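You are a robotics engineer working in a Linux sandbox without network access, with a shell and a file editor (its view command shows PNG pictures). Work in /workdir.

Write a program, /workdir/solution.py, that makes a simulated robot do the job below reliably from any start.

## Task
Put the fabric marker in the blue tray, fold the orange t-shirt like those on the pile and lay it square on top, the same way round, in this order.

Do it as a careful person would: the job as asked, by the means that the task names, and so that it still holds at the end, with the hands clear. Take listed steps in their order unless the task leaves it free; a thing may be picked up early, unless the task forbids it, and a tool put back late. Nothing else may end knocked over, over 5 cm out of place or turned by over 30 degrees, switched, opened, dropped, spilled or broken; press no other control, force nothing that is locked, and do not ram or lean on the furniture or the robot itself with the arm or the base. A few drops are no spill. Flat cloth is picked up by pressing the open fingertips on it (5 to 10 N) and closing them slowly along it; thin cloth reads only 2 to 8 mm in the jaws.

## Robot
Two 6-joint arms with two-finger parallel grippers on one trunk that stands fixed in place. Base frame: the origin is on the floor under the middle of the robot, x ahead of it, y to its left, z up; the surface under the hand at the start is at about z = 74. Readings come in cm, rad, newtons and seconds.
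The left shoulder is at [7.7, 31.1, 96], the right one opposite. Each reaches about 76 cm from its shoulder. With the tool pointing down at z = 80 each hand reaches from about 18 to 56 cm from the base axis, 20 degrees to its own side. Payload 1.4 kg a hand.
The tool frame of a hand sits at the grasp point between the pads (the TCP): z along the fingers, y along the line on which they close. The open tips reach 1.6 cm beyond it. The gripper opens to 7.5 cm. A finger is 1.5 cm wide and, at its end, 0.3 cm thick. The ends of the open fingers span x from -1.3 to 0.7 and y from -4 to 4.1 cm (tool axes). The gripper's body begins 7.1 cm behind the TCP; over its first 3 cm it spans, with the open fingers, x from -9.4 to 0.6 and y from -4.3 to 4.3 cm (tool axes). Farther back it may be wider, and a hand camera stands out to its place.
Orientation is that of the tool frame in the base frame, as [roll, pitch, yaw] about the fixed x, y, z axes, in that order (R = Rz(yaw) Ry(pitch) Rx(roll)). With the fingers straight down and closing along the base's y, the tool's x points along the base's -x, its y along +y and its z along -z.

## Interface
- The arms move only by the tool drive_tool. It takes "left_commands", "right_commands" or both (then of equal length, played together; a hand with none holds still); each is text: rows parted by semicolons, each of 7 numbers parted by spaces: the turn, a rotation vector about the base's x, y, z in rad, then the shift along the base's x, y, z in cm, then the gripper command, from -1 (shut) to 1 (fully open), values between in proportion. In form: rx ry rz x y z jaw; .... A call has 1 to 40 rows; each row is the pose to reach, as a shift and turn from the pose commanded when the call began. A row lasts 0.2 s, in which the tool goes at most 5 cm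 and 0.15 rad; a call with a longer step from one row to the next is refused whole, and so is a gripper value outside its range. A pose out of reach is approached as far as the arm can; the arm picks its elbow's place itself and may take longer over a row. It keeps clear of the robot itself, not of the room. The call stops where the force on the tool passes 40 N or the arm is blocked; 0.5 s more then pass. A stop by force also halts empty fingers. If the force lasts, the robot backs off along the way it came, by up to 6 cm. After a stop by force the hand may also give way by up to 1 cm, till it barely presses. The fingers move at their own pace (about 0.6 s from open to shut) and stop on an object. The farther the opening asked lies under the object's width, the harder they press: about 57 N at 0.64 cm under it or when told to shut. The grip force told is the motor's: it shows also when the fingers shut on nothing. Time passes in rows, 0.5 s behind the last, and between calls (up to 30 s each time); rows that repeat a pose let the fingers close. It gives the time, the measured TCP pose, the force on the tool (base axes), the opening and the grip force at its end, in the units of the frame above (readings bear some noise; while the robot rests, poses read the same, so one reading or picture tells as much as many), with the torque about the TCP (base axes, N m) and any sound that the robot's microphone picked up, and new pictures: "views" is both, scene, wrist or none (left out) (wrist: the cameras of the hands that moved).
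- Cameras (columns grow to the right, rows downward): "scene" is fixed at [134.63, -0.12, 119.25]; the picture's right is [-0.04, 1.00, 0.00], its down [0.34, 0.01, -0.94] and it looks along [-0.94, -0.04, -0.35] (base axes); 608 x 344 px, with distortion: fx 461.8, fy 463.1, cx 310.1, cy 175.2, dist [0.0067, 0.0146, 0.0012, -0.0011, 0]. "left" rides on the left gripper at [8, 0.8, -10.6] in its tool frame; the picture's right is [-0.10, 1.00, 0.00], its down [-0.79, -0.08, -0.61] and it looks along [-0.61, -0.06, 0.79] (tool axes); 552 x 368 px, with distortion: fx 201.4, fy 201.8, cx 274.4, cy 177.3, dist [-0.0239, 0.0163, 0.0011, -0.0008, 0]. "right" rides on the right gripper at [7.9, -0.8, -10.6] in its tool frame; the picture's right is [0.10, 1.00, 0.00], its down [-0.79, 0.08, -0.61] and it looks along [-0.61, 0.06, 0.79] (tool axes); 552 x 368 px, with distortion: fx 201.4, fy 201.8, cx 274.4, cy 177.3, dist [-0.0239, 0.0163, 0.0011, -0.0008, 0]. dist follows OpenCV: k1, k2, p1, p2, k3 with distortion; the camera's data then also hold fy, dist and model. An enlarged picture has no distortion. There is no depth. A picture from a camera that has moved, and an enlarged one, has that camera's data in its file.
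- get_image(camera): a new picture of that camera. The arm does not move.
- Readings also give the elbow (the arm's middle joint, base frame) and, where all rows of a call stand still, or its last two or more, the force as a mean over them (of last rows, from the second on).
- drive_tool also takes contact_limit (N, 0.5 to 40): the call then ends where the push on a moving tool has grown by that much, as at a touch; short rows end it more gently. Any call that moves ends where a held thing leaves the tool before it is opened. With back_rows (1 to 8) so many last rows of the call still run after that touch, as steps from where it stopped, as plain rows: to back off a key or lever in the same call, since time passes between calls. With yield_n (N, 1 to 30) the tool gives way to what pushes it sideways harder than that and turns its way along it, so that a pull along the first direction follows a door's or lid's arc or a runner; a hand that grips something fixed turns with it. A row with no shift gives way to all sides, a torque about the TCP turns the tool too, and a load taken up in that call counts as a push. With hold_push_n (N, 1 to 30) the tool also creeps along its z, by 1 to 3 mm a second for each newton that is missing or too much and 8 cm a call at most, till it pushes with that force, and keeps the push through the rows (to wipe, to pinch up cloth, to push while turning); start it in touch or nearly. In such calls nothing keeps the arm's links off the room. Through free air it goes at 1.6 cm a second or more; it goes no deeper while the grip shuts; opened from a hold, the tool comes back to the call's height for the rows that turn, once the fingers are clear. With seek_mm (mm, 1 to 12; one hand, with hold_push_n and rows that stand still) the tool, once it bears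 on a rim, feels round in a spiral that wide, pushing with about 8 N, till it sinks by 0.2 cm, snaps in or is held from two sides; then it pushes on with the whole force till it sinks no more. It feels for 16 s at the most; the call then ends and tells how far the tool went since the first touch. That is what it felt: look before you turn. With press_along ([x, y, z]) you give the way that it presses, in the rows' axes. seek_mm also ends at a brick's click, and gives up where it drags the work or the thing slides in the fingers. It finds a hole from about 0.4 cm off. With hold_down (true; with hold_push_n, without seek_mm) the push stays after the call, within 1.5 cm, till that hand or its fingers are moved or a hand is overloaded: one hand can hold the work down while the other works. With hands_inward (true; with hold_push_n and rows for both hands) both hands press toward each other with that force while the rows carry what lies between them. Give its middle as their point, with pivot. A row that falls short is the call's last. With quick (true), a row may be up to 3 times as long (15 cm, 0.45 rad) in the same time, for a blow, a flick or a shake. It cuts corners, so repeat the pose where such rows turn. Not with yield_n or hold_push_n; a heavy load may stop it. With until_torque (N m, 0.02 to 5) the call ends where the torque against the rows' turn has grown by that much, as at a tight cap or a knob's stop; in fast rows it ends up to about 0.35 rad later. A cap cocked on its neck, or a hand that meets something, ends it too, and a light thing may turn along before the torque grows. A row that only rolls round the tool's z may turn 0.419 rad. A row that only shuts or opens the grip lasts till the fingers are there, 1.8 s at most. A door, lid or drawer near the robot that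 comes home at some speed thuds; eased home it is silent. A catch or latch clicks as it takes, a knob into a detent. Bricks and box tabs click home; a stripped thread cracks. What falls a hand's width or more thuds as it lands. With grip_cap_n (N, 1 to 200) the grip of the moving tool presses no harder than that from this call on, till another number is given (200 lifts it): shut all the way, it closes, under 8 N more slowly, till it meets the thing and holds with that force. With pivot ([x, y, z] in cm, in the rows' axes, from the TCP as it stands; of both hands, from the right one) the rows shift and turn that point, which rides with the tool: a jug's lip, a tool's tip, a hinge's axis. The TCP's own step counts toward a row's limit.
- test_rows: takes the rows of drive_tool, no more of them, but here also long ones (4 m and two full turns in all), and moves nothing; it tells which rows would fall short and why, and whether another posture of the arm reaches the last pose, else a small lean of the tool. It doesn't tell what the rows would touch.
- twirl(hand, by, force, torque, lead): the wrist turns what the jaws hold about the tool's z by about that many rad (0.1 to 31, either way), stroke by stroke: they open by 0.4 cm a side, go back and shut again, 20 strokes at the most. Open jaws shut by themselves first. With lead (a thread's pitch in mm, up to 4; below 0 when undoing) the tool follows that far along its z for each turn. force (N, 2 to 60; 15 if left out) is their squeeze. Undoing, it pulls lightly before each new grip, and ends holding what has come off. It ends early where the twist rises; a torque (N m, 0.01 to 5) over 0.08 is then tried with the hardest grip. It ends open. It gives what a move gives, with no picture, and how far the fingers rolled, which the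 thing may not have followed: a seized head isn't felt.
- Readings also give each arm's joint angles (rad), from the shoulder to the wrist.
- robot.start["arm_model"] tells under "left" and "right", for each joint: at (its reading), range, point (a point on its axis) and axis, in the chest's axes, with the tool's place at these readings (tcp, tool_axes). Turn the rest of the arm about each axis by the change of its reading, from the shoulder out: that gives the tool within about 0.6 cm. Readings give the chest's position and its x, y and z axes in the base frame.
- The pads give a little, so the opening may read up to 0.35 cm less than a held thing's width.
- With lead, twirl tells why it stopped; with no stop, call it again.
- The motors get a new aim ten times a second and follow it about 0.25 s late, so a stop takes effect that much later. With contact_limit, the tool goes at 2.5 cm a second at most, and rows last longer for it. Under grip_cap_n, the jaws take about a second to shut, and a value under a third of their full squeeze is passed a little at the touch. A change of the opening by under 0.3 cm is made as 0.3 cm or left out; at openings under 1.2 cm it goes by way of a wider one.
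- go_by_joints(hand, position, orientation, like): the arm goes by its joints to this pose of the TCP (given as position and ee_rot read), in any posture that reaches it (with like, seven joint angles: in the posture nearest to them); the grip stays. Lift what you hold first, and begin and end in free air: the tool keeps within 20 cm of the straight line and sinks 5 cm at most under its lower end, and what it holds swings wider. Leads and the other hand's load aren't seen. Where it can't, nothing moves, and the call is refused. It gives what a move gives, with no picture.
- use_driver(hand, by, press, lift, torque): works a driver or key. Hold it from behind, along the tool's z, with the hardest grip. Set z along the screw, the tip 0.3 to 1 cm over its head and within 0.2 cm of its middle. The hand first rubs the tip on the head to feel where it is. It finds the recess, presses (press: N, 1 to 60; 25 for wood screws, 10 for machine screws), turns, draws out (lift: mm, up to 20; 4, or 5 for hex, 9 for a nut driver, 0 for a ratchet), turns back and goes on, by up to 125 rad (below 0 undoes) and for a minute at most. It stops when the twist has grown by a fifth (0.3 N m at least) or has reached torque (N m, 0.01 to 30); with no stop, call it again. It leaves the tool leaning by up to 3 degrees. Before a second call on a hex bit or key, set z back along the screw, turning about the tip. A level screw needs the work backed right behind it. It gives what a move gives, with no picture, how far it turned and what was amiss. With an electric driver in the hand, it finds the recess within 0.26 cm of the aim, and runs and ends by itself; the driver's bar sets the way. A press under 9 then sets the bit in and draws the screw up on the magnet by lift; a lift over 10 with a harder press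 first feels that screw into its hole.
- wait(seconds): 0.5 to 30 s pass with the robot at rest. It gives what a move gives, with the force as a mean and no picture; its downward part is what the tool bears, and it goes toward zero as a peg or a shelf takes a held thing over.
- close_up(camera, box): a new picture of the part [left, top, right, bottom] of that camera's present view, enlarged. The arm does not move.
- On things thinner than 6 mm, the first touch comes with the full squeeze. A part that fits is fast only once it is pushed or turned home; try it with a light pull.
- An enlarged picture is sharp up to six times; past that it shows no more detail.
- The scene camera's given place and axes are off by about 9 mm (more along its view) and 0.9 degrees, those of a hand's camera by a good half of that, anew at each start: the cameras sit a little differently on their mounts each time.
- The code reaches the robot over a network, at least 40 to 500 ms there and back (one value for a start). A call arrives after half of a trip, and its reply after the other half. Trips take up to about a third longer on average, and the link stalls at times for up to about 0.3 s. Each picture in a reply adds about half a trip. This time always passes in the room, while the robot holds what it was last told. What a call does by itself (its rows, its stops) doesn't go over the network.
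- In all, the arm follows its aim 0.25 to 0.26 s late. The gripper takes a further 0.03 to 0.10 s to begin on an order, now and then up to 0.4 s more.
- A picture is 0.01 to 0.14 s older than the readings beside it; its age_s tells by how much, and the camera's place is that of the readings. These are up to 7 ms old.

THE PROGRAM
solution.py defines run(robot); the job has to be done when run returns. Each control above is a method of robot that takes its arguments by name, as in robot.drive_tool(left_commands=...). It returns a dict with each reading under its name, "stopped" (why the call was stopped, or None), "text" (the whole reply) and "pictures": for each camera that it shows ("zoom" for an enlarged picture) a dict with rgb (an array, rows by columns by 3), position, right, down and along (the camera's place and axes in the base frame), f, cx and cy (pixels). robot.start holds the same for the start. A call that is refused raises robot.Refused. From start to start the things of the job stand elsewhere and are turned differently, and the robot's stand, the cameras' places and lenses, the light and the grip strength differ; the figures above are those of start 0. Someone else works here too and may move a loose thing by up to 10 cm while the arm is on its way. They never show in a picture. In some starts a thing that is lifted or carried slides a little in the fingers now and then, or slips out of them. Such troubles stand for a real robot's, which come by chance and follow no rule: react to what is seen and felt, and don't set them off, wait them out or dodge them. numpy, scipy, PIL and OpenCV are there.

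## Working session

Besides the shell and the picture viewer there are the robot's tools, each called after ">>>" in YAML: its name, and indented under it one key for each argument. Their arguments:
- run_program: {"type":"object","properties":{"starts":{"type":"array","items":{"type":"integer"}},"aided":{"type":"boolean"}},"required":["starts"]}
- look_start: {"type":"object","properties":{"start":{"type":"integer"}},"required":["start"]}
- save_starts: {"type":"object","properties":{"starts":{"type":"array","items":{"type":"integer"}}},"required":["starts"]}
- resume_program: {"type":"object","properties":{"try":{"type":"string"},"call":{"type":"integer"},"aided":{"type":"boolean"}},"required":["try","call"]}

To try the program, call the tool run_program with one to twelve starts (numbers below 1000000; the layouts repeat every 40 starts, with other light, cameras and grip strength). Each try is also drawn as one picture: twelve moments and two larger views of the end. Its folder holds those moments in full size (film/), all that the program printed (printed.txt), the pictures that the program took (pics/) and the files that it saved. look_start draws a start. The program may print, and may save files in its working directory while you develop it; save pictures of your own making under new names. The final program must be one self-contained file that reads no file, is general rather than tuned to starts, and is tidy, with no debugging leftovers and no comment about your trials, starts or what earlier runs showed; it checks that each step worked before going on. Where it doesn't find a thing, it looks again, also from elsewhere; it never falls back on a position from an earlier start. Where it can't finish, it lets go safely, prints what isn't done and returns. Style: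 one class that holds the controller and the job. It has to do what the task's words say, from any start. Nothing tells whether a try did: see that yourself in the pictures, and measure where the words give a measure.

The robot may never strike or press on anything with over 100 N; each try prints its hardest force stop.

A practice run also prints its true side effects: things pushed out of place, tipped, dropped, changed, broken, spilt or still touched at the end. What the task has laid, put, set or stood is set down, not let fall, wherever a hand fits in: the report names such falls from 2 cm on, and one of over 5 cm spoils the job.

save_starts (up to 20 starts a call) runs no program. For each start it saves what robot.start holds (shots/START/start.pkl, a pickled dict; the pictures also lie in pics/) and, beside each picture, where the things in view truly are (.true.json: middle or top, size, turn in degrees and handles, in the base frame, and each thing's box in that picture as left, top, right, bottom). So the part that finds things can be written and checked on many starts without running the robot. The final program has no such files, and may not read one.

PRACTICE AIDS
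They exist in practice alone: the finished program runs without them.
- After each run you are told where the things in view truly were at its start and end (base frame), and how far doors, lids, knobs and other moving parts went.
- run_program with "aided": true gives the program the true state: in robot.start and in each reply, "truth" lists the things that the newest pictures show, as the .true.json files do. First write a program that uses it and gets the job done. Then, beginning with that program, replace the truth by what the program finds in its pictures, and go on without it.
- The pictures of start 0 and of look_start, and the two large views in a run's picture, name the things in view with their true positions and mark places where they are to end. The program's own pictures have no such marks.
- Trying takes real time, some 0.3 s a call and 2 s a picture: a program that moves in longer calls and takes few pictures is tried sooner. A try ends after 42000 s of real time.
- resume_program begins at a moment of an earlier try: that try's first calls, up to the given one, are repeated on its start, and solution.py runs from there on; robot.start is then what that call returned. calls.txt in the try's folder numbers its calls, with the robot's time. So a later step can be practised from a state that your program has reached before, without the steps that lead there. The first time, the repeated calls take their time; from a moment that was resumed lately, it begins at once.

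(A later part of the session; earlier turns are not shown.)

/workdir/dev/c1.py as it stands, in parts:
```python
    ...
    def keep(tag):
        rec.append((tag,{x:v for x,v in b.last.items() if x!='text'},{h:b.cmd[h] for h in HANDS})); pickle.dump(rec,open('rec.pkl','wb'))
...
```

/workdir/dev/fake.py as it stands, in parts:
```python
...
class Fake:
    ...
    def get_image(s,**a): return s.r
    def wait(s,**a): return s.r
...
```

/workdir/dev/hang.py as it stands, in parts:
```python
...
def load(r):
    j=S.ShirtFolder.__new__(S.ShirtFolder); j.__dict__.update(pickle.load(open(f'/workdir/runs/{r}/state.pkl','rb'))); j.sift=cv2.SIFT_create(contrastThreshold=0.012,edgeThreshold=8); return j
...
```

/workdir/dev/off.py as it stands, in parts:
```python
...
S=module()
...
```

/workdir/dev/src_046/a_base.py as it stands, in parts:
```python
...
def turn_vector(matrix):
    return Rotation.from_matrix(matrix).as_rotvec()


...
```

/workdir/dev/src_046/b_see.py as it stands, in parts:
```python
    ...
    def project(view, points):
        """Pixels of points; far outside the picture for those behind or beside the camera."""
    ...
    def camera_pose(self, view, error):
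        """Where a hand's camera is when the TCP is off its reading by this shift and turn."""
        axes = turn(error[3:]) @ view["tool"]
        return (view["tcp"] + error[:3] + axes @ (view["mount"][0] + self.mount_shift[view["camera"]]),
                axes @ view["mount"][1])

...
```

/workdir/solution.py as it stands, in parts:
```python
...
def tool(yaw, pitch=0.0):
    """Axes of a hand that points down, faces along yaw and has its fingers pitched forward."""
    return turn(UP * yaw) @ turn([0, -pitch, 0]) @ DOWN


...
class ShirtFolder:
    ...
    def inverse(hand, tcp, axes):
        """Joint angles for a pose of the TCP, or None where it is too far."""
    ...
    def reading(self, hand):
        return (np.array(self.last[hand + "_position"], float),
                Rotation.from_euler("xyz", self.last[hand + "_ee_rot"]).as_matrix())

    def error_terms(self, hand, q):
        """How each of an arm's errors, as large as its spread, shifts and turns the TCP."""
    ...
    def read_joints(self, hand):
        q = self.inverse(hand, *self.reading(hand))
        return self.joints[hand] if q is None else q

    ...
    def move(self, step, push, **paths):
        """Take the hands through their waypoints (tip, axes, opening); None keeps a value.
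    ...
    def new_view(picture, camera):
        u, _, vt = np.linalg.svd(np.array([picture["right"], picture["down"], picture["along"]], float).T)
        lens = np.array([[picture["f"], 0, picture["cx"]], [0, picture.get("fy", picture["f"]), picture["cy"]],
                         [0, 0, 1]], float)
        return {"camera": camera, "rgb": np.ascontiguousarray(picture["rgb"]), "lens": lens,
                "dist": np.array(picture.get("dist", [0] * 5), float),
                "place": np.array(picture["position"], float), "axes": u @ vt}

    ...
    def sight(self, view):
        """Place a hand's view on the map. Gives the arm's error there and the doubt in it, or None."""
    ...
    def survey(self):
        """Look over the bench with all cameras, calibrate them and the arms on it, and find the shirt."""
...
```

```bash
cd /workdir; for r in 040_start203 041_start203 042_start203 043_start203; do echo == $r; ls runs/$r; head -c 5000 runs/$r/out.txt | cut -c1-200 | head -34; done
```

```text
== 040_start203
calls.txt
film
film.png
out.txt
pics
printed.txt
solution.py
['stopped', 'text', 'every row is in reach', 'pictures']
rest t=3.40 dq [-0.3 -0.5  0.7 -0.5 -0.0 -0.2] d [-0.0 -0.2 -0.1] F [-1.8 -1.7 -2.3] q [ 33.0   7.0  92.0  82.0   1.0  16.0] 
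 t=4.70 dq [-0.3 -0.6  0.7 -0.6  0.1 -0.3] d [ 0.0 -0.1 -0.0] F [-0.8 -1.8 -0.1] q  
hover t=9.30 dq [ 0.2  0.5 -0.2  0.9 -0.3  0.2] d [-0.3  0.3 -0.5] F [ 4.0 -1.1  0.2] q [-22.0  68.0  33.0  56.0  11.0 -24.0] 
 t=10.60 dq [ 0.1  0.4  0.1 -0.0 -0.3  0.3] d [-0.1  0.1 -0.5] F [ 3.1 -1.4  0.7] q  
 t=11.90 dq [ 0.1  0.4  0.6 -0.0 -0.2  0.3] d [-0.2  0.2 -0.7] F [ 3.7 -1.7  0.7] q  
 t=13.10 dq [ 0.1  0.3  0.7 -0.1 -0.2  0.3] d [-0.3  0.2 -0.7] F [ 3.7 -1.2 -1.4] q  
 t=14.40 dq [ 0.1  0.3  0.7 -0.1 -0.2  0.3] d [-0.3  0.2 -0.7] F [ 3.2 -1.3  1.0] q  
 t=15.70 dq [ 0.1  0.3  0.8 -0.2 -0.2  0.3] d [-0.3  0.2 -0.7] F [ 1.8 -0.4  0.0] q  
 t=16.90 dq [ 0.1  0.3  0.8 -0.2 -0.2  0.3] d [-0.3  0.2 -0.7] F [ 2.3 -1.4 -0.2] q  
 t=18.20 dq [ 0.1  0.2  0.9 -0.2 -0.2  0.3] d [-0.3  0.2 -0.7] F [ 2.8 -2.0  0.2] q  
 t=19.50 dq [ 0.1  0.2  0.9 -0.2 -0.2  0.3] d [-0.3  0.2 -0.7] F [ 3.5 -0.4 -0.5] q  
 t=20.80 dq [ 0.1  0.2  1.0 -0.2 -0.2  0.3] d [-0.3  0.2 -0.7] F [ 3.5 -0.6 -0.2] q  
 t=22.00 dq [ 0.1  0.2  1.0 -0.2 -0.2  0.3] d [-0.3  0.2 -0.7] F [ 3.4 -0.3  0.4] q  
low t=23.60 dq [ 0.1 -1.1  1.5 -0.0 -0.2  0.3] d [-0.3  0.2  0.2] F [-4.8  2.4 -0.9] q [-23.0  65.0  42.0  48.0  11.0 -24.0] 
 t=24.90 dq [ 0.1 -1.3  1.3 -0.4 -0.2  0.2] d [-0.0  0.1  0.6] F [-4.9  1.4  0.1] q  
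 t=26.10 dq [ 0.1 -1.3  1.2 -0.3 -0.2  0.2] d [-0.0  0.1  0.6] F [-4.0  1.7 -0.2] q  
 t=27.30 dq [ 0.1 -1.2  1.1 -0.3 -0.2  0.2] d [-0.0  0.1  0.6] F [-3.8  2.0 -1.2] q  
 t=28.60 dq [ 0.1 -1.2  1.0 -0.2 -0.2  0.2] d [-0.0  0.1  0.6] F [-3.0  1.6  0.1] q  
top1.0 t=32.40 dq [-0.2  0.9  0.4 -1.5  0.4  0.2] d [ 0.7 -0.2 -0.7] F [ 1.5 -0.5  0.2] q [-10.0  32.0  38.0  78.0  15.0 -48.0] 
 t=33.60 dq [-0.2  0.7  0.8 -0.9  0.4  0.3] d [ 0.4 -0.1 -0.8] F [-0.5  0.6 -1.2] q  
 t=34.90 dq [-0.2  0.8  0.6 -0.8  0.4  0.2] d [ 0.4 -0.1 -0.8] F [-2.2  1.1 -2.6] q  
 t=36.10 dq [-0.2  0.7  0.8 -1.0  0.3  0.3] d [ 0.4 -0.1 -0.8] F [-1.4  0.6 -1.5] q  
knee t=39.40 dq [ 0.3 -0.8  0.1 -0.6 -0.5  0.2] d [ 0.2  0.1  1.0] F [-4.7  2.9 -0.9] q [-22.0  56.0  35.0  46.0  18.0 -60.0] 
 t=40.70 dq [ 0.3 -0.8 -0.1 -0.6 -0.4  0.2] d [ 0.3  0.1  1.1] F [-2.8  2.0  0.0] q  
 t=42.00 dq [ 0.3 -0.8 -0.0 -0.7 -0.4  0.2] d [ 0.3  0.1  1.1] F [-1.9  2.4 -0.1] q  
 t=43.30 dq [ 0.3 -0.8 -0.0 -0.7 -0.4  0.2] d [ 0.3  0.1  1.1] F [-2.4  1.2 -0.2] q  
 t=44.50 dq [ 0.3 -0.8 -0.1 -0.7 -0.4  0.2] d [ 0.3  0.1  1.1] F [-2.8  1.7 -0.5] q  
 t=45.80 dq [ 0.3 -0.8 -0.1 -0.7 -0.4  0.2] d [ 0.3  0.1  1.0] F [-1.2  1.0 -0.8] q  
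end t=49.30 dq [-0.3  0.7  0.9  0.0  0.3 -0.2] d [-0.7 -0.1 -1.0] F [ 1.7 -0.4 -0.5] q [ -6.0  38.0  97.0  21.0   2.0 -49.0] 
 t=50.50 dq [-0.3  0.7  1.6  0.0  0.4 -0.2] d [-1.2  0.0 -1.4] F [ 0.1  0.3  0.1] q  
 t=51.80 dq [-0.3  0.6  1.7 -0.2  0.4 -0.2] d [-1.1  0.0 -1.3] F [-0.7  0.2 -0.8] q  
 t=53.00 dq [-0.3  0.8  1.3  0.1  0.4 -0.3] d [-1.1 -0.0 -1.3] F [-1.0  0.6 -0.6] q  
 t=54.30 dq [-0.3  0.7  1.0  0.0  0.5 -0.3] d [-0.8 -0.0 -1.1] F [-0.5 -0.1 -0.5] q  
== 041_start203
calls.txt
film
film.png
out.txt
pics
printed.txt
solution.py
['stopped', 'text', 'taken', 'pictures']
top          t=6.50 dq [ 0.5 -0.3 -1.0  1.1 -0.7  0.9] d [-0.4  0.2  0.5] F [-0.1  0.1  1.4] 
knee e13     t=10.00 dq [ 0.3  0.9 -1.1  2.1 -0.6  0.4] d [-0.4  0.4 -0.7] F [-2.1  1.0  0.1] 
end e13      t=14.00 dq [ 0.0  0.0  0.0  0.0  0.0  0.0] d [ 0.0  0.0  0.0] F [-1.1  0.0  0.0] stopped in row 13 (left hand): the arm was blocked; the comm
top          t=17.00 dq [ 0.2  3.9 -7.3  2.2 -0.6  0.1] d [ 1.1 -0.1  0.5] F [ 2.8 -0.2  2.6] 
knee e23     t=23.10 dq [ 0.0  0.0  0.0  0.0  0.0  0.0] d [ 0.0  0.0  0.0] F [-1.1 -0.1  0.9] stopped in row 23 (left hand): the arm was blocked; the comm
end e23      t=30.80 dq [ 0.0  0.0  0.0  0.0  0.0  0.0] d [ 0.0  0.0  0.0] F [-1.8  0.4 -0.9] stopped in row 32 (left hand): the arm was blocked; the comm
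top          t=34.10 dq [  0.2   6.9 -13.3   6.2  -0.9   0.2] d [ 1.0 -0.2  0.5] F [ 3.0  0.1  1.9] 
knee e9      t=35.80 dq [-10.9  22.1  -2.1 -31.7   1.8 -10.9] d [ 0.7  0.2  0.4] F [ 1.0 -0.2 -0.4] 
end e9       t=40.30 dq [ 0.0 -1.8  0.9 -1.8  0.2 -0.2] d [ 0.6 -0.0  1.2] F [-2.9 -0.5  0.3] 
top          t=43.60 dq [ 0.6  4.2 -9.9  3.2 -0.9  0.6] d [ 1.1  0.1  1.4] F [-0.1  0.1  1.0] 
knee e17     t=47.90 dq [ 0.6  2.3 -5.4  1.7 -0.3  1.3] d [ 0.8  0.4  0.6] F [ 3.6 -0.7  0.0] 
end e17      t=52.60 dq [ 0.0  0.0  0.0  0.0  0.0  0.0] d [ 0.0  0.0  0.0] F [-0.3  0.2 -0.6] stopped in row 17 (left hand): the arm was blocked; the comm
top          t=55.60 dq [  0.5   6.4 -13.7   7.0  -0.8   0.1] d [ 0.7  0.1  1.0] F [ 1.0  0.3  1.2] 
knee e32     t=58.60 dq [  0.5   6.6 -12.0   6.4  -0.3   0.8] d [ 0.4  0.3 -0.4] F [ 0.8 -0.1  0.1] 
end e32      t=68.10 dq [ 0.0  0.0  0.0  0.0  0.0  0.0] d [ 0.0  0.0  0.0] F [-1.3  0.9 -0.8] stopped in row 40 (left hand): the arm was blocked; the comm
top          t=71.10 dq [ 0.3  4.3 -8.9  3.0 -0.5  0.2] d [ 1.1 -0.0  0.8] F [ 2.9  0.2  2.1] 
== 042_start203
calls.txt
film
film.png
out.txt
pics
printed.txt
solution.py
sync         t=4.80 q [  21.9   62.4   32.0   49.1  107.1   59.5] d [-0.3 -0.1 -0.5] a [ 0.6  1.1 -0.9] F [ 4.9 -1.0  0.8] 
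hold0 13     t=11.50 q [  6.3  36.8  98.7  22.9  92.9  48.7] d [-2.4  0.2 -2.5] a [ 1.0  4.4  0.3] F [-1.2  0.0 -0.4] stopped in row 13 (left hand): the arm was blocked; the comm
t: 11.5
left_position: [50.91, 22.59, 80.33]
left_ee_rot: [-2.883, 0.281, -2.354]
left_force: [-1.2, 0.0, -0.4]
left_torque: [0.02, 0.02, 0.03]
left_grip_width: 0.0
left_grasp_force: 42.7
left_joint angles: [0.11, 0.642, 0.0, 1.723, 0.4, 1.621, 0.85]
left_elbow: [23.69, 28.1, 117.1]
right_position: [27.07, -45.11, 100.41]
right_ee_rot: [-3.133, -0.007, 2.838]
right_force: [1.1, 0.5, -0.3]
right_torque: [0.02, -0.01, -0.02]
right_grip_width: 7.49
right_grasp_force: 0.1
right_joint angles: [-0.571, 0.117, 0.0, 1.606, 1.421, 1.581, -0.267]
right_elbow: [10.29, -32.7, 122.18]
left joints allow a turn about the tool's z of: [2.967, -1.222]
chest position: [-0.0, 0.01, 96.01]
chest axes: [[1.0, 0.0, 0.0], [0.0, 1.0, 0.0], [0.0, 0.0, 1.0]]
stops so far: 1
stopped in row 13 (left hand): the arm was blocked; the commanded pose is now the measured one
             t=12.80 q [  6.3  36.7  98.0  22.9  92.8  48.7] d [-1.8  0.2 -2.1] a [ 0.9  3.6  0.3] F [-1.0  0.4  0.2] 
             t=14.10 q [  6.3  36.7  97.9  22.9  92.8  48.7] d [-1.8  0.2 -2.1] a [ 0.9  3.6  0.3] F [-1.5  0.9  0.3] 
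             t=15.30 q [  6.3  36.7  97.9  22.9  92.8  48.7] d [-1.8  0.2 -2.0] a [ 0.9  3.6  0.3] F [-0.5 -0.1 -0.3] 
sync         t=17.00 q [  21.9   62.2   31.6   49.6  107.2   60.0] d [-0.3 -0.0 -0.1] a [ 0.3  1.0 -0.5] F [-1.3  1.2 -0.6] 
hold1 14     t=23.90 q [  6.3  36.7  98.9  23.4  92.9  48.8] d [-2.6  0.2 -2.5] a [ 1.1  4.9  0.3] F [-2.0 -0.1  0.4] stopped in row 14 (left hand): the arm was blocked; the comm
sync         t=25.60 q [  21.8   62.3   31.6   49.5  107.0   60.0] d [-0.3  0.0 -0.2] a [ 0.1  1.0 -0.4] F [-1.0  1.6  0.5] 
hold2 15     t=32.70 q [  6.4  36.8  98.5  23.5  92.9  48.7] d [-2.5  0.2 -2.4] a [ 1.1  4.8  0.2] F [-2.0 -0.7 -0.9] stopped in row 15 (left hand): the arm was blocked; the comm
sync         t=34.40 q [  21.8   62.1   32.4   49.0  107.0   59.7] d [-0.3 -0.0 -0.4] a [ 0.3  1.1 -0.8] F [ 2.6 -1.3  0.4] 
hold3 16     t=41.20 q [  6.3  36.7  97.1  23.0  92.8  48.7] d [-1.3  0.1 -1.6] a [ 0.8  2.9  0.3] F [-0.4 -0.3 -0.8] 
             t=42.40 q [  6.3  36.7  96.6  23.0  92.8  48.7] d [-1.0  0.0 -1.3] a [ 0.7  2.3  0.3] F [-0.6 -0.2 -1.0] 
== 043_start203
calls.txt
film
film.png
out.txt
pics
printed.txt
solution.py
sync         t=4.80 q [  21.7   62.1   32.3   49.8  106.9   59.7] d [-0.5  0.1 -0.5] a [ 0.5  1.7 -0.8] F [ 1.8 -0.1  0.3] 
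t13,2.5 13   t=11.50 q [  6.3  36.7  98.6  22.9  92.9  48.8] d [-2.2  0.2 -2.3] a [ 1.0  4.2  0.5] F [-0.4  0.1  0.3] stopped in row 13 (left hand): the arm was blocked; the comm
sync         t=13.20 q [  21.7   62.5   32.6   49.1  106.8   59.7] d [-0.4  0.1 -1.0] a [ 0.5  1.8 -0.8] F [ 3.8 -1.3  0.4] 
t16,4 16     t=20.50 q [  6.2  36.9  98.4  23.8  92.7  48.7] d [-2.5  0.2 -2.4] a [ 0.9  5.0  0.2] F [-1.3  0.0 -0.4] stopped in row 16 (left hand): the arm was blocked; the comm
sync         t=22.20 q [  21.9   62.1   32.5   49.0  107.1   59.9] d [-0.4 -0.0 -0.5] a [ 0.3  1.3 -0.6] F [-2.5  0.6 -0.8] 
t16,6 16     t=29.60 q [  6.4  36.7  99.1  23.3  92.7  48.7] d [-2.8  0.1 -2.6] a [ 0.9  5.1  0.1] F [-1.0 -0.1 -0.6] stopped in row 16 (left hand): the arm was blocked; the comm
sync         t=31.30 q [  21.8   62.4   32.0   49.3  107.1   59.9] d [-0.3  0.0 -0.4] a [ 0.3  1.1 -0.5] F [ 3.1 -0.6  1.4] 
t20,5 20     t=39.50 q [  6.3  36.7  97.5  23.7  92.7  48.6] d [-1.9  0.1 -1.9] a [ 0.7  3.9  0.2] F [-1.4 -0.8  0.0] stopped in row 20 (left hand): the arm was blocked; the comm
sync         t=41.20 q [  21.8   62.0   33.4   48.6  107.0   59.8] d [-0.4  0.0 -0.8] a [ 0.5  1.6 -0.7] F [ 1.0 -0.5  0.3] 
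t20,7 20     t=49.40 q [  6.4  34.7  99.0  21.9  92.7  48.8] d [-1.6  0.0 -0.9] a [ 0.5  1.7  0.3] F [-1.7 -0.1 -0.7] stopped in row 20 (left hand): the arm was blocked; the comm
sync         t=51.00 q [  21.8   61.9   32.7   48.9  106.9   59.7] d [-0.4 -0.0 -0.4] a [ 0.2  1.2 -0.8] F [-3.8  2.1 -1.4] 
t20,10 20    t=59.20 q [  6.3  35.1  98.7  21.9  92.7  48.8] d [-1.5  0.1 -1.1] a [ 0.5  1.8  0.4] F [-1.5  0.3  0.0] stopped in row 20 (left hand): the arm was blocked; the comm
sync         t=61.00 q [  21.8   61.9   32.9   48.8  106.9   59.8] d [-0.4  0.0 -0.4] a [ 0.3  1.1 -0.6] F [-1.7  1.1 -0.5] 
t24,4 24     t=69.90 q [  6.5  36.7  98.9  23.8  93.1  48.9] d [-2.8  0.2 -2.6] a [ 1.3  5.3  0.3] F [-2.0  1.5  0.0] stopped in row 24 (left hand): the arm was blocked; the comm
sync         t=71.60 q [  21.8   62.4   32.4   49.0  107.2   59.9] d [-0.3  0.0 -0.7] a [ 0.4  1.4 -0.5] F [ 3.3 -1.3  0.8] 
t24,6 24     t=80.60 q [  6.4  35.2  98.3  22.3  92.7  48.8] d [-1.4 -0.0 -0.9] a [ 0.6  1.8  0.1] F [-2.3 -0.2 -1.0] stopped in row 24 (left hand): the arm was blocked; the comm
sync         t=82.20 q [  21.7   62.4   32.0   48.9  107.2   60.0] d [-0.1  0.1 -0.4] a [ 0.3  0.8 -0.3] F [ 4.6 -3.0  1.1] 
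t24,8 24     t=90.60 q [  6.2  37.0  96.8  23.3  92.6  48.6] d [-1.4  0.1 -1.7] a [ 0.6  3.1  0.1] F [-0.6  0.1 -0.2] 
sync         t=92.30 q [  21.8   62.4   31.3   49.8  107.2   59.8] d [-0.3 -0.0 -0.2] a [ 0.3  1.0 -0.6] F [-3.7  2.3 -1.1] 
t24,12 24    t=101.20 q [  6.4  34.9  98.1  22.4  92.8  48.8] d [-1.3 -0.0 -0.7] a [ 0.7  1.6  0.3] F [-1.6  0.1 -0.1] stopped in row 24 (left hand): the arm was blocked; the comm
sync         t=102.90 q [  21.7   62.2   32.4   48.8  107.0   59.8] d [-0.2  0.1 -0.4] a [ 0.3  1.0 -0.6] F [ 3.3 -1.2  0.7] 
s16,1 16     t=110.30 q [  6.3  35.7  98.4  22.4  92.9  48.8] d [-1.7  0.1 -1.4] a [ 0.8  2.6  0.4] F [-2.4 -0.3 -1.1] stopped in row 16 (left hand): the arm was blocked; the comm
sync         t=112.00 q [  21.9   62.2   32.8   48.8  107.1   59.5] d [-0.4  0.0 -0.7] a [ 0.7  1.4 -0.8] F [ 1.1 -1.0  1.0] 
s20,1 20     t=120.10 q [  6.4  36.9  98.8  23.9  92.7  49.0] d [-2.9  0.1 -2.7] a [ 0.9  5.6  0.4] F [-2.0  0.2 -0.5] stopped in row 20 (left hand): the arm was blocked; the comm
sync         t=121.80 q [  21.8   62.5   31.7   49.5  107.3   59.9] d [-0.3  0.0 -0.4] a [ 0.5  1.1 -0.4] F [ 2.7 -0.7  0.0] 
s24,1 24     t=130.70 q [  6.4  35.9  98.4  23.5  92.8  48.8] d [-2.2  0.1 -1.7] a [ 0.9  3.9  0.3] F [-1.0 -0.2 -0.1] stopped in row 24 (left hand): the arm was blocked; the comm
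sync         t=132.40 q [  21.7   61.6   33.4   48.3  107.0   59.9] d [-0.3  0.1 -0.3] a [ 0.2  0.9 -0.5] F [-1.9  1.3 -0.6] 
s16,2 16     t=139.70 q [  6.3  34.4  98.6  21.5  92.8  48.9] d [-1.1  0.0 -0.4] a [ 0.4  0.6  0.5] F [-1.6  0.0 -1.1] stopped in row 16 (left hand): the arm was blocked; the comm
sync         t=141.50 q [  21.7   62.5   31.7   49.2  106.9   59.8] d [-0.2  0.0 -0.3] a [ 0.1  0.9 -0.7] F [ 3.8 -2.3  1.1] 
s20,2 20     t=149.60 q [  6.4  36.7  98.5  23.2  92.8  48.7] d [-2.4  0.1 -2.3] a [ 1.0  4.4  0.2] F [-2.6  0.0 -0.3] stopped in row 20 (left hand): the arm was blocked; the comm
sync         t=151.30 q [  21.8   61.9   32.8   49.0  107.1   59.8] d [-0.4  0.1 -0.5] a [ 0.5  1.3 -0.6] F [-2.4  0.5 -0.5] 
s24,2 24     t=160.20 q [  6.3  35.4  98.5  22.5  92.8  48.8] d [-1.7  0.1 -1.2] a [ 0.7  2.4  0.3] F [-1.8  0.0 -0.6] stopped in row 24 (left hand): the arm was blocked; the comm
sync         t=161.90 q [  21.9   62.2   33.0   48.8  107.1   60.0] d [-0.5 -0.0 -0.9] a [ 0.4  1.5 -0.5] F [-3.2  0.9 -0.2] 
s30,2 30     t=171.50 q [  6.3  35.2  97.3  22.7  92.7  48
```

```bash
cd /workdir; for d in runs/046* runs/049* runs/050*; do echo "$(basename $d) $(grep '^fold_sides' $d/out.txt | sed -E 's/.*\| l \[[^]]*\] d(\[[^]]*\]).*\| r \[[^]]*\] d(\[[^]]*\]).*/\1/' | tr -d '\n' | tr -s ' ') $(grep '> edges' $d/out.txt | head -1 | sed -E 's/.*\(30, (.*)/\1/')  $(grep -A2 '^grip_fold_line' $d/out.txt | grep 'sight left' | awk '{printf "%s ",$4}')"; done
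```

```text
046_start212 [-0.5 -0.3 -0.7][-0.7 -0.3 -0.7][-0.8 -0.3 -0.7][-0.5 -0.5 -0.4] -8.9, 8.7), (38, -7.9, 8.6)]  0.1 
046_start213 [-0.2 -0.2 0. ][-0.8 -0.1 -1.4][-0.7 -0.4 -0.6][-0.4 -0.4 -0.2] -8.4, 8.3), (38, -8.0, 8.0)]  0.3 
046_start214 [-0.4 -0.2 -0.7][-0.8 -0.1 -1. ][-0.6 -0.2 -0.6][-0.3 -0.4 -0.2] -8.3, 8.3), (38, -7.8, 8.1)]  0.3 
046_start215 [-0.2 -0.4 -0.1][-0.3 -0.7 0.4][-1.4 -0.3 -1.1][-0.7 -0.5 -0.2] -8.8, 9.1), (38, -8.6, 8.7)]  1.0 1.0 
046_start216 [-0.3 -0.1 -0.6][-0.5 -0.4 -0. ][-0.9 -0.3 -0.8][-0.6 -0.4 -0.4] -8.9, 8.6), (38, -8.3, 8.4)]  0.3 
046_start217 [ 0.5 -0.3 -0.4][-0.6 0. -1.2][-0.6 -0.3 -0.6][-0.2 -0.4 -0.1] -8.5, 8.3), (38, -8.1, 8.2)]  0.3 
046_start218 [-0.4 -0.2 -0.3][-0.6 -0.3 -1.1][-0.7 -0.2 -0.7][-0.4 -0.4 -0.3] -8.4, 8.6), (38, -8.1, 7.5)]  0.1 
046_start219 [-0.4 -0.3 -1.1][-0.7 -0.3 -1.3][-0.9 -0.3 -0.8][-0.5 -0.4 -0.4] -8.9, 8.8), (38, -8.5, 8.6)]  0.1 
046_start220 [-0.4 -0.2 -0.6][-0.7 -0.3 -0.4][-0.7 -0.2 -0.7][-0.5 -0.3 -0.5] -8.3, 8.3), (38, -8.0, 7.9)]  0.2 
046_start221 [-0.2 -0.3 -0.3][-0.5 -0.3 -0.2][-0.8 -0.2 -0.7][-0.5 -0.3 -0.5] -8.8, 8.6), (38, -8.1, 8.5)]  0.3 
046_start222 [-0.3 -0.3 -0.5][-0.5 -0.1 -0.2][-0.8 -0.3 -0.7][-0.4 -0.4 -0.3] -8.5, 8.6), (38, -7.8, 8.1)]  0.2 
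046_start243 [-0.6 -0.6 -1.7][-0.4 -0.7 1.1][0. 0. 0.][-1.1 -0.4 -0.4] -9.3, 9.5), (38, -9.0, 9.5)]  None 
049_start122 [-0.4 -0.2 -0.8][-0.7 -0.2 -0.2][-0.7 -0.3 -0.7][-0.5 -0.6 -0.3] -8.3, 8.4), (38, -7.9, 8.1)]  0.1 
049_start123 [-0.7 -0.6 -0.5][-0.9 -1. -1.5][0. 0. 0.][-1.1 -0.7 -0.3] -9.4, 9.7), (38, -9.3, 10.1)]  2.1 1.9 
049_start124 [-0.4 -0.4 -0.6][-0.6 -0.4 -0.7][-0.9 -0.5 -0.7][-0.7 -0.5 -0.4] -8.7, 8.8), (38, -8.0, 8.6)]  0.2 
049_start127 [ 0. -0.4 -0.1][-0.5 -0.1 -0.1][-0.4 -0.2 -0.4][-0.3 -0.4 -0.3] -8.1, 7.8), (38, -7.4, 8.5)]  0.3 
049_start134 [-0.3 -0.5 -0.1][-0.5 -0.2 -0.3][-0.6 -0.3 -0.6][-0.3 -0.4 -0.3] -8.4, 8.2), (38, -8.0, 8.0)]  0.4 
049_start135 [-0.3 -0.3 -0.3][-0.6 -0.4 -0.3][-1.2 -0. -1. ][-0.8 -0.5 -0.5] -9.2, 9.2), (38, -8.7, 9.3)]  2.7 1.4 
049_start137 [-0.1 -0.3 -0.7][-0.5 -0.1 -1.2][-0.6 -0.5 -0.3][-0.4 -0.3 -0.2] -7.9, 8.1), (38, -7.5, 7.0)]  0.1 
049_start145 [-0.4 -0.3 -0.6][-0.6 -0.3 -0.7][-0.5 -0.4 -0.7][-0.4 -0.5 -0.4] -8.0, 8.3), (38, -7.7, 7.9)]  0.2 
049_start146 [-0.5 -0.3 -0.7][-0.6 -0.4 -0.1][-0.8 -0.3 -0.7][-0.2 -0.5 -0.4] -8.5, 8.5), (38, -7.8, 8.3)]  0.2 
049_start151 [-0.3 -0.3 -0.7][-0.5 -0.3 -1.2][-0.7 -0.4 -0.7][-0.4 -0.4 -0.4] -8.6, 8.8), (38, -7.8, 8.9)]  0.2 
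049_start155 [-0.5 -0.3 -0.8][-0.7 -0.2 -0.1][-0.7 -0.2 -0.7][-0.4 -0.3 -0.3] -8.6, 8.2), (38, -7.6, 8.1)]  0.2 
049_start157 [-0.2 -0.5 -1. ][-0.4 -0.3 -0.2][-0.8 -0.3 -0.7][-0.5 -0.4 -0.4] -8.6, 8.7), (38, -7.7, 8.7)]  0.2 
050_start122 [-0.2 -0.3 -1. ][-0.6 -0.2 -1.1][-0.6 -0.3 -0.3][-0.7 -0.3 -0.7][-0.5 -0.6 -0.4] -9.0, 8.7), (38, -8.1, 8.1)]  0.1 
050_start123 [-0.7 -0.4 -1.5][-1.1 -0.6 -2.5][-0.7 -0.4 -0.5][0. 0. 0.][-0.9 -0.5 -0.3] -9.4, 9.2), (38, -8.5, 8.7)]  2.4 1.9 
050_start127 [-0.4 -0.5 -0.6][-0.3 -0.3 0.2][-0.7 -0.2 -0.2][-0.7 -0.3 -0.6][-0.2 -0.5 -0.1] -8.5, 8.5), (38, -8.0, 8.5)]  0.1 
050_start134 [-0.3 -0.4 -0.7][-0.5 -0. -0.3][-0.6 -0.1 -0.2][-0.6 -0.1 -0.6][-0.2 -0.3 -0.2] -8.5, 8.5), (38, -7.9, 8.2)]  0.4 
050_start135 [-0.3 -0.3 -0.2][-0.3 -0.4 0.1][-0.6 -0.3 -0.3][-1.4 -0.1 -1.1][-0.7 -0.4 -0.3] -9.3, 9.1), (38, -9.4, 9.4)]  0.9 1.0 
050_start137 [ 0.4 -0.5 -0.5][-0.2 -0.2 0.1][-0.4 -0.3 -1.1][-0.6 -0.4 -0.7][-0.3 -0.4 -0. ] -8.0, 8.3), (38, -7.4, 7.3)]  0.2 
050_start145 [-0.5 -0.4 -0.8][-0.6 -0.2 -0.2][-0.8 -0.2 -0.6][-0.6 -0.2 -0.6][-0.2 -0.5 -0.3] -8.2, 8.2), (38, -7.6, 7.9)]  0.1 
050_start146 [-0.2 -0.3 -0.7][-0.4 -0. -1.2][-0.4 -0.1 -0.1][-0.5 -0.1 -0.7][-0.1 -0.3 -0.1] -8.4, 8.2), (38, -7.9, 8.2)]  0.2 
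050_start151 [-0.4 -0.4 -0.8][-0.5 -0.4 -0.3][-0.4 -0.3 -0.1][-0.7 -0.3 -0.7][-0.5 -0.3 -0.4] -8.5, 8.5), (38, -8.1, 8.5)]  0.2 
050_start157 [-0.4 -0.4 -0.4][-0.7 -0.3 0.1][-0.8 -0.3 -1.2][-0.8 -0.4 -0.9][-0.5 -0.5 -0.5] -8.4, 8.6), (38, -8.2, 8.4)]  0.3 
050_start203 [-0.7 -0.4 -1.2][-1. -0.7 -2.8][-0.9 -0.4 -0.7][0. 0. 0.][-1.1 -0.7 -0.4] -8.9, 8.8), (38, -8.5, 8.8)]  None 
050_start243 [-0.5 -0.5 -1.1][-0.7 -0.5 -1.2][-0.3 -0.8 1.3][-0.1 -0.2 1. ][-1.2 -0.6 -0.1] -9.4, 9.3), (38, -9.4, 9.9)]  None 3.0 2.9 
```

```bash
cd /workdir/dev; export OMP_NUM_THREADS=1 OPENBLAS_NUM_THREADS=1; sed -n 1,30p hang.py; cat > sw2.py <<'E'
from hang import *
import glob,os
np.set_printoptions(precision=2,suppress=True,linewidth=200)
for r in ['049_start123','050_start123','050_start243','046_start243','050_start203','049_start135','050_start135','046_start215','050_start122','050_start157']:
    j=load(r)
    for v in j.keep['looks']:
        if v['camera']=='left' and (v['tcp'][0]>52 or v.get('surprise',0)>0.8):
            e=v['terms']@j.arm_error['left']; p,a=j.camera_pose(v,e)
            print(r,'tcp',v['tcp'].round(1),'cam shift',(v['place']-p).round(1),'turn deg',np.degrees(S.turn_vector(v['axes']@a.T)).round(1),'surprise',round(v.get('surprise',-1),1))
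E
python3 sw2.py
```

```text
"""hang.py run... : hanging shirt rectified, and final top view with the pile's outline"""
import sys,pickle,cv2,numpy as np,re; sys.path.insert(0,'/workdir/dev')
from off import S
def load(r):
    j=S.ShirtFolder.__new__(S.ShirtFolder); j.__dict__.update(pickle.load(open(f'/workdir/runs/{r}/state.pkl','rb'))); j.sift=cv2.SIFT_create(contrastThreshold=0.012,edgeThreshold=8); return j
def plane(j,v,o,a,b,ra,rb,sc):
    A,B=np.meshgrid(np.arange(*ra,1/sc),np.arange(*rb,1/sc),indexing='ij'); return j.sample(v,o+A[...,None]*a+B[...,None]*b)[0].astype(np.uint8)
if __name__=='__main__':
  rows=[]
  for r in sys.argv[1:]:
    j=load(r); p=j.pile; t=S.unit(p['angle']); n=S.unit(p['angle']+np.pi/2); sc=11; Z=j.keep['zooms']
    im=plane(j,Z[-3],p['middle']+t*(p['length']/2+.9+j.P['start']),-S.UP,n,(-28,4),(-16,16),sc)
    for y in(-9.45,0,9.45): cv2.line(im,(int((16+y)*sc),0),(int((16+y)*sc),400),(0,255,0),1)
    cv2.line(im,(0,28*sc),(400,28*sc),(0,255,0),1)
    ims=[im]
    for v in j.keep['final']:
        im=plane(j,v,p['middle']+S.UP*1.2+t*.5,t,n,(-16,16),(-16,16),sc); cv2.rectangle(im,(int((16-9.45)*sc),int((16-11.45)*sc)),(int((16+9.45)*sc),int((16+11.45)*sc)),(0,255,0),1); ims.append(im)
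    im=np.hstack(ims); cv2.putText(im,r,(4,16),0,.5,(255,255,0),1); rows.append(im)
  cv2.imwrite('/workdir/pics/a.png',np.vstack(rows)[...,::-1])
049_start123 tcp [59.6 11.2 83.7] cam shift [-1.   0.7  0.1] turn deg [-0.3 -0.2  0. ] surprise 1.9
050_start123 tcp [59.4 11.2 83.5] cam shift [-1.1  0.7  0.1] turn deg [-0.2 -0.2  0.1] surprise 1.9
050_start243 tcp [59.8 10.9 83.5] cam shift [-0.  0.  0.] turn deg [ 0.  0. -0.] surprise -1
050_start243 tcp [59.5 11.  84.2] cam shift [-2.6  1.1 -0.1] turn deg [-0.3  0.8  0.3] surprise 2.9
046_start243 tcp [59.  11.3 83. ] cam shift [-0. -0.  0.] turn deg [ 0.  0. -0.] surprise -1
050_start203 tcp [60.2 10.9 84.4] cam shift [-0. -0.  0.] turn deg [ 0.  0. -0.] surprise -1
049_start135 tcp [59.5 10.4 83.6] cam shift [-0.8  0.4  0. ] turn deg [ 0.1 -0.2 -0.1] surprise 1.4
050_start135 tcp [59.7 10.3 84.6] cam shift [-0.6  0.3  0. ] turn deg [ 0.  -0.2 -0.1] surprise 1.0
046_start215 tcp [60.2 10.  84. ] cam shift [-0.5  0.2 -0.1] turn deg [ 0.1 -0.3 -0.1] surprise 1.0
050_start122 tcp [54.8 35.7 83.4] cam shift [-0.1  0.  -0.1] turn deg [ 0.1 -0.1 -0. ] surprise 0.2
050_start122 tcp [60.1  9.5 85.3] cam shift [-0.  0. -0.] turn deg [-0.1 -0.2  0.1] surprise 0.1
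050_start157 tcp [60.4  9.8 85.3] cam shift [-0.1  0.2  0.1] turn deg [-0.2 -0.1 -0. ] surprise 0.3
```

```bash
cd /workdir/dev; export OMP_NUM_THREADS=1 OPENBLAS_NUM_THREADS=1; cat > sw3.py <<'E'
from hang import *
from scipy import ndimage
ims=[]
for r in ['050_start243','050_start123','050_start135','050_start122']:
    j=load(r)
    v=[v for v in j.keep['looks'] if v['camera']=='left' and v['tcp'][0]>57][-1]
    e=v['terms']@j.arm_error['left']; p,a=j.camera_pose(v,e)
    pts=j.shirt['points']; cells=np.round((pts[:,:2]-pts[:,:2].min(0))*4).astype(int)+1; m=np.zeros(cells.max(0)+2,bool); m[tuple(cells.T)]=1; o=pts[~ndimage.binary_erosion(m)[tuple(cells.T)]]
    im=v['rgb'].copy()
    for vv,c in (({**v,'place':p,'axes':a},(255,0,0)),(v,(0,255,0))):
        for q in j.project(vv,o): cv2.circle(im,(int(q[0]),int(q[1])),1,c,-1)
    cv2.putText(im,r,(4,16),0,.5,(255,255,0),1); ims.append(im)
    print(r,np.round(j.arm_error['left'],1))
cv2.imwrite('/workdir/pics/a.png',np.vstack([np.hstack(ims[:2]),np.hstack(ims[2:])])[...,::-1])
E
python3 sw3.py
```

```text
050_start243 [-0.1 -0.5  0.2 -2.7 -0.3 -1.4  0.6  0.3 -0.   0.  -0.3 -0.2 -2.   0.3  0.5 -0.  -4.9 10.1]
050_start123 [ 0.7  0.4 -0.5 -2.7 -0.3 -1.2  0.7  0.2 -3.8 -0.5 -0.2 -0.2 -2.2  0.3 -1.   0.5 -4.7 11.2]
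050_start135 [ 0.5  0.2 -0.1 -1.5  0.3 -2.6  0.9  0.6 -2.  -0.  -0.  -0.4 -1.3 -0.1 -0.8  0.4 -5.5 10.6]
050_start122 [-0.3  0.2  0.1 -0.1  0.2 -0.9  0.9  0.4 -0.  -0.6 -0.3 -0.1 -0.4  0.   0.3  0.  -4.5  9.9]
```

View /workdir/pics/a.png

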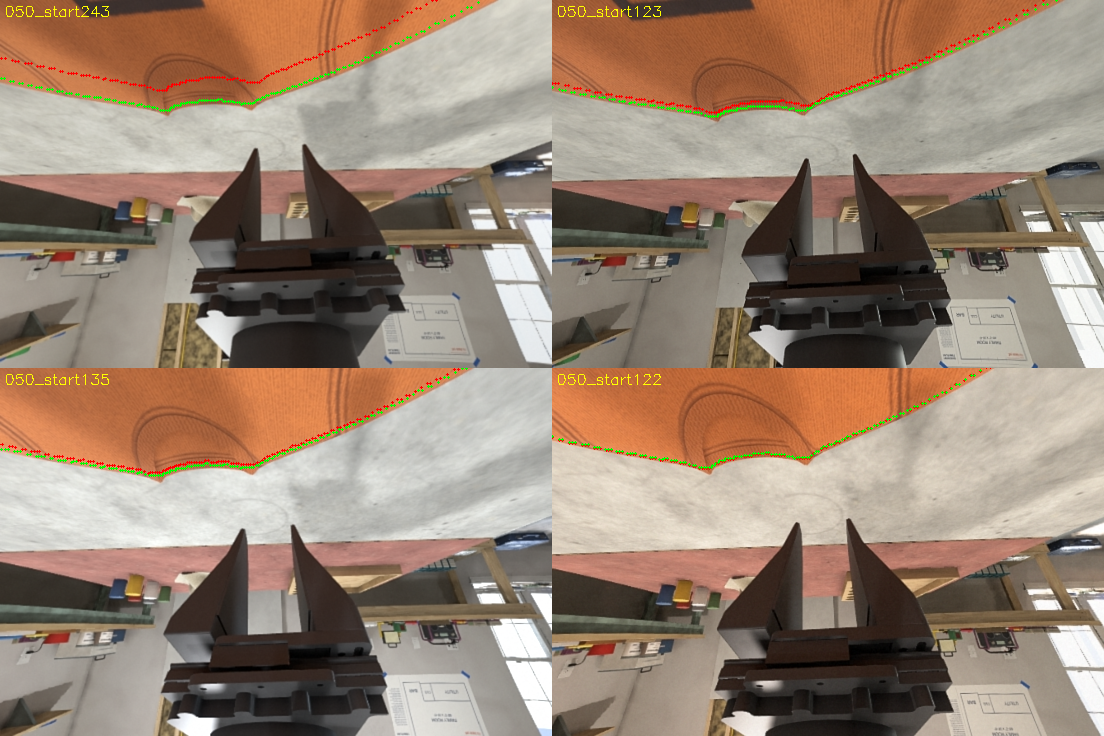

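```bash
cd /workdir/dev; cat > d_stat.py <<'E'

np.set_printoptions(precision=1,suppress=True,linewidth=220,sign=' ',floatmode='fixed')
import pickle
def run(robot):
    j=ShirtFolder(robot); out=open('out.txt','w',buffering=1); keep=[]
    views=j.survey()
    print('err',j.arm_error['left'],file=out)
    for v in views:
        if v['camera']=='left': keep.append(('survey',j.inverse('left',v['tcp'],v['tool']),v['error'],None))
    def look(tag):
        r=robot.get_image(camera='left'); pic=r['pictures']['left']
        j.last=robot.wait(seconds=0.5) if tag.endswith('w') else j.last
        v=j.new_view(pic,'left'); tcp,axes=j.reading('left'); q=j.read_joints('left')
        v.update(tcp=tcp,tool=axes,terms=j.error_terms('left',q),mount=(axes.T@(v['place']-tcp),axes.T@v['axes']))
        m=v['mount'][0]; s=j.sight(v); e=v['terms']@j.arm_error['left']
        print(tag.ljust(8),'age',pic.get('age_s'),'q',np.degrees(q).round(),'mount',m,'d',tcp-j.commanded['left'][0],
              *(('shift',(s[0]-e)[:3],'turn',np.degrees((s[0]-e)[3:]),'sd',np.sqrt(np.diag(s[1]))[:3]) if s else ('none',)),str(j.last['stopped'] or '')[:30],file=out)
        if s: keep.append((tag,q,*s))
    for tag,tip,yaw,pitch,n in [('hover',(61.2,9.7,83.4),.06,.47,4),('near',(50,20,84),.06,.47,2),('hover2',(61.2,9.7,83.4),.06,.47,2),('flat',(58,12,86),.06,.2,2),
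                              ('side',(62,32,86),.06,.3,2),('knee',(65.6,7,91),.7,.34,2),('end',(53,22,84),.7,.34,2),('down',(50,20,88),.06,0.,2),('high',(52,23,104),.7,.1,2)]:
        j.move(4.,0.,left=[(tip,tool(yaw,pitch),3.2)])
        look(tag)
        for k in range(n-1):
            j.last=robot.wait(seconds=1.0); look(' ')
    pickle.dump(keep,open('keep.pkl','wb'))
E
cd /workdir; cat src/[a-e]*.py dev/d_stat.py > solution.py; python3 -c "import ast;ast.parse(open('solution.py').read())"
```

```text
(no output)
```

>>> run_program:
  starts: [243,135,122]
  aided: true

```text
start 243: the program ran to its end; ended at 112 s after 58 calls; force stops 0; side effects: none; picture: runs/051_start243/film.png
truly, at the start (base frame, cm): fabric marker middle [37.6, 32.4, 74.8], turned 11.0 degrees; blue tray top [60.4, -40.7, 74.4], turned -66.0 degrees; orange t-shirt middle [42.8, 1.0, 74.2], its own corners (two of the hem, then the upper outer ends) [[18.5, 16.0, 74.2], [20.9, -17.2, 74.2], [56.0, -23.3, 74.3], [52.5, 27.0, 74.3]], the middle of its top edge [63.1, 2.5, 74.2], 100% lying open; folded orange t-shirt middle [30.8, -32.2, 79.2], turned -92.0 degrees; folded orange t-shirt middle [30.7, -32.3, 77.1], turned -91.0 degrees; folded orange t-shirt middle [31.2, -33.1, 75.0], turned -93.0 degrees
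truly, at the end (base frame, cm): fabric marker middle [37.6, 32.4, 74.8], turned 11.0 degrees; blue tray top [60.4, -40.7, 74.4], turned -66.0 degrees; orange t-shirt middle [42.8, 1.0, 74.2], its own corners (two of the hem, then the upper outer ends) [[18.5, 16.0, 74.2], [20.9, -17.2, 74.2], [56.0, -23.3, 74.3], [52.5, 27.0, 74.3]], the middle of its top edge [63.1, 2.5, 74.2], 100% lying open; folded orange t-shirt middle [30.8, -32.2, 79.2], turned -92.0 degrees; folded orange t-shirt middle [30.7, -32.3, 77.1], turned -91.0 degrees; folded orange t-shirt middle [31.2, -33.1, 75.0], turned -93.0 degrees; blue tray middle [60.4, -40.7, 75.5], turned -66.0 degrees

start 135: the program ran to its end; ended at 98 s after 57 calls; force stops 0; side effects: none; picture: runs/051_start135/film.png
truly, at the start (base frame, cm): fabric marker middle [40.8, 28.8, 74.8], turned 2.0 degrees; blue tray top [59.4, -40.0, 74.4], turned -115.0 degrees; orange t-shirt middle [42.8, 1.0, 74.2], its own corners (two of the hem, then the upper outer ends) [[18.5, 16.0, 74.2], [20.9, -17.2, 74.2], [56.0, -23.3, 74.3], [52.5, 27.0, 74.3]], the middle of its top edge [63.1, 2.5, 74.2], 100% lying open; folded orange t-shirt middle [31.3, -31.3, 79.2], turned -85.0 degrees; folded orange t-shirt middle [31.4, -30.9, 77.1], turned -84.0 degrees; folded orange t-shirt middle [32.1, -31.6, 75.0], turned -86.0 degrees; blue tray middle [59.4, -40.0, 75.5], turned -115.0 degrees
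truly, at the end (base frame, cm): fabric marker middle [40.8, 28.8, 74.8], turned 2.0 degrees; blue tray top [59.4, -40.0, 74.4], turned -115.0 degrees; orange t-shirt middle [42.8, 1.0, 74.2], its own corners (two of the hem, then the upper outer ends) [[18.5, 16.0, 74.2], [20.9, -17.2, 74.2], [56.0, -23.3, 74.3], [52.5, 27.0, 74.3]], the middle of its top edge [63.1, 2.5, 74.2], 100% lying open; folded orange t-shirt middle [31.3, -31.3, 79.2], turned -85.0 degrees; folded orange t-shirt middle [31.4, -30.9, 77.1], turned -84.0 degrees; folded orange t-shirt middle [32.1, -31.6, 75.0], turned -86.0 degrees; blue tray middle [59.4, -40.0, 75.5], turned -115.0 degrees

start 122: the program ran to its end; ended at 107 s after 57 calls; force stops 0; side effects: none; picture: runs/051_start122/film.png
truly, at the start (base frame, cm): fabric marker middle [55.5, 35.6, 74.8], turned -27.0 degrees; blue tray top [64.5, -37.2, 74.4], turned -93.0 degrees; orange t-shirt middle [42.8, 1.0, 74.2], its own corners (two of the hem, then the upper outer ends) [[18.5, 16.0, 74.2], [20.9, -17.2, 74.2], [56.0, -23.3, 74.3], [52.5, 27.0, 74.3]], the middle of its top edge [63.1, 2.5, 74.2], 100% lying open; folded orange t-shirt middle [31.5, -37.2, 79.2], turned -84.0 degrees; folded orange t-shirt middle [31.6, -36.7, 77.1], turned -83.0 degrees; folded orange t-shirt middle [32.3, -37.3, 75.0], turned -85.0 degrees
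truly, at the end (base frame, cm): fabric marker middle [55.5, 35.6, 74.8], turned -27.0 degrees; blue tray top [64.5, -37.2, 74.4], turned -93.0 degrees; orange t-shirt middle [42.8, 1.0, 74.2], its own corners (two of the hem, then the upper outer ends) [[18.5, 16.0, 74.2], [20.9, -17.2, 74.2], [56.0, -23.3, 74.3], [52.5, 27.0, 74.3]], the middle of its top edge [63.1, 2.5, 74.2], 100% lying open; folded orange t-shirt middle [31.5, -37.2, 79.2], turned -84.0 degrees; folded orange t-shirt middle [31.6, -36.7, 77.1], turned -83.0 degrees; folded orange t-shirt middle [32.3, -37.3, 75.0], turned -85.0 degrees
```

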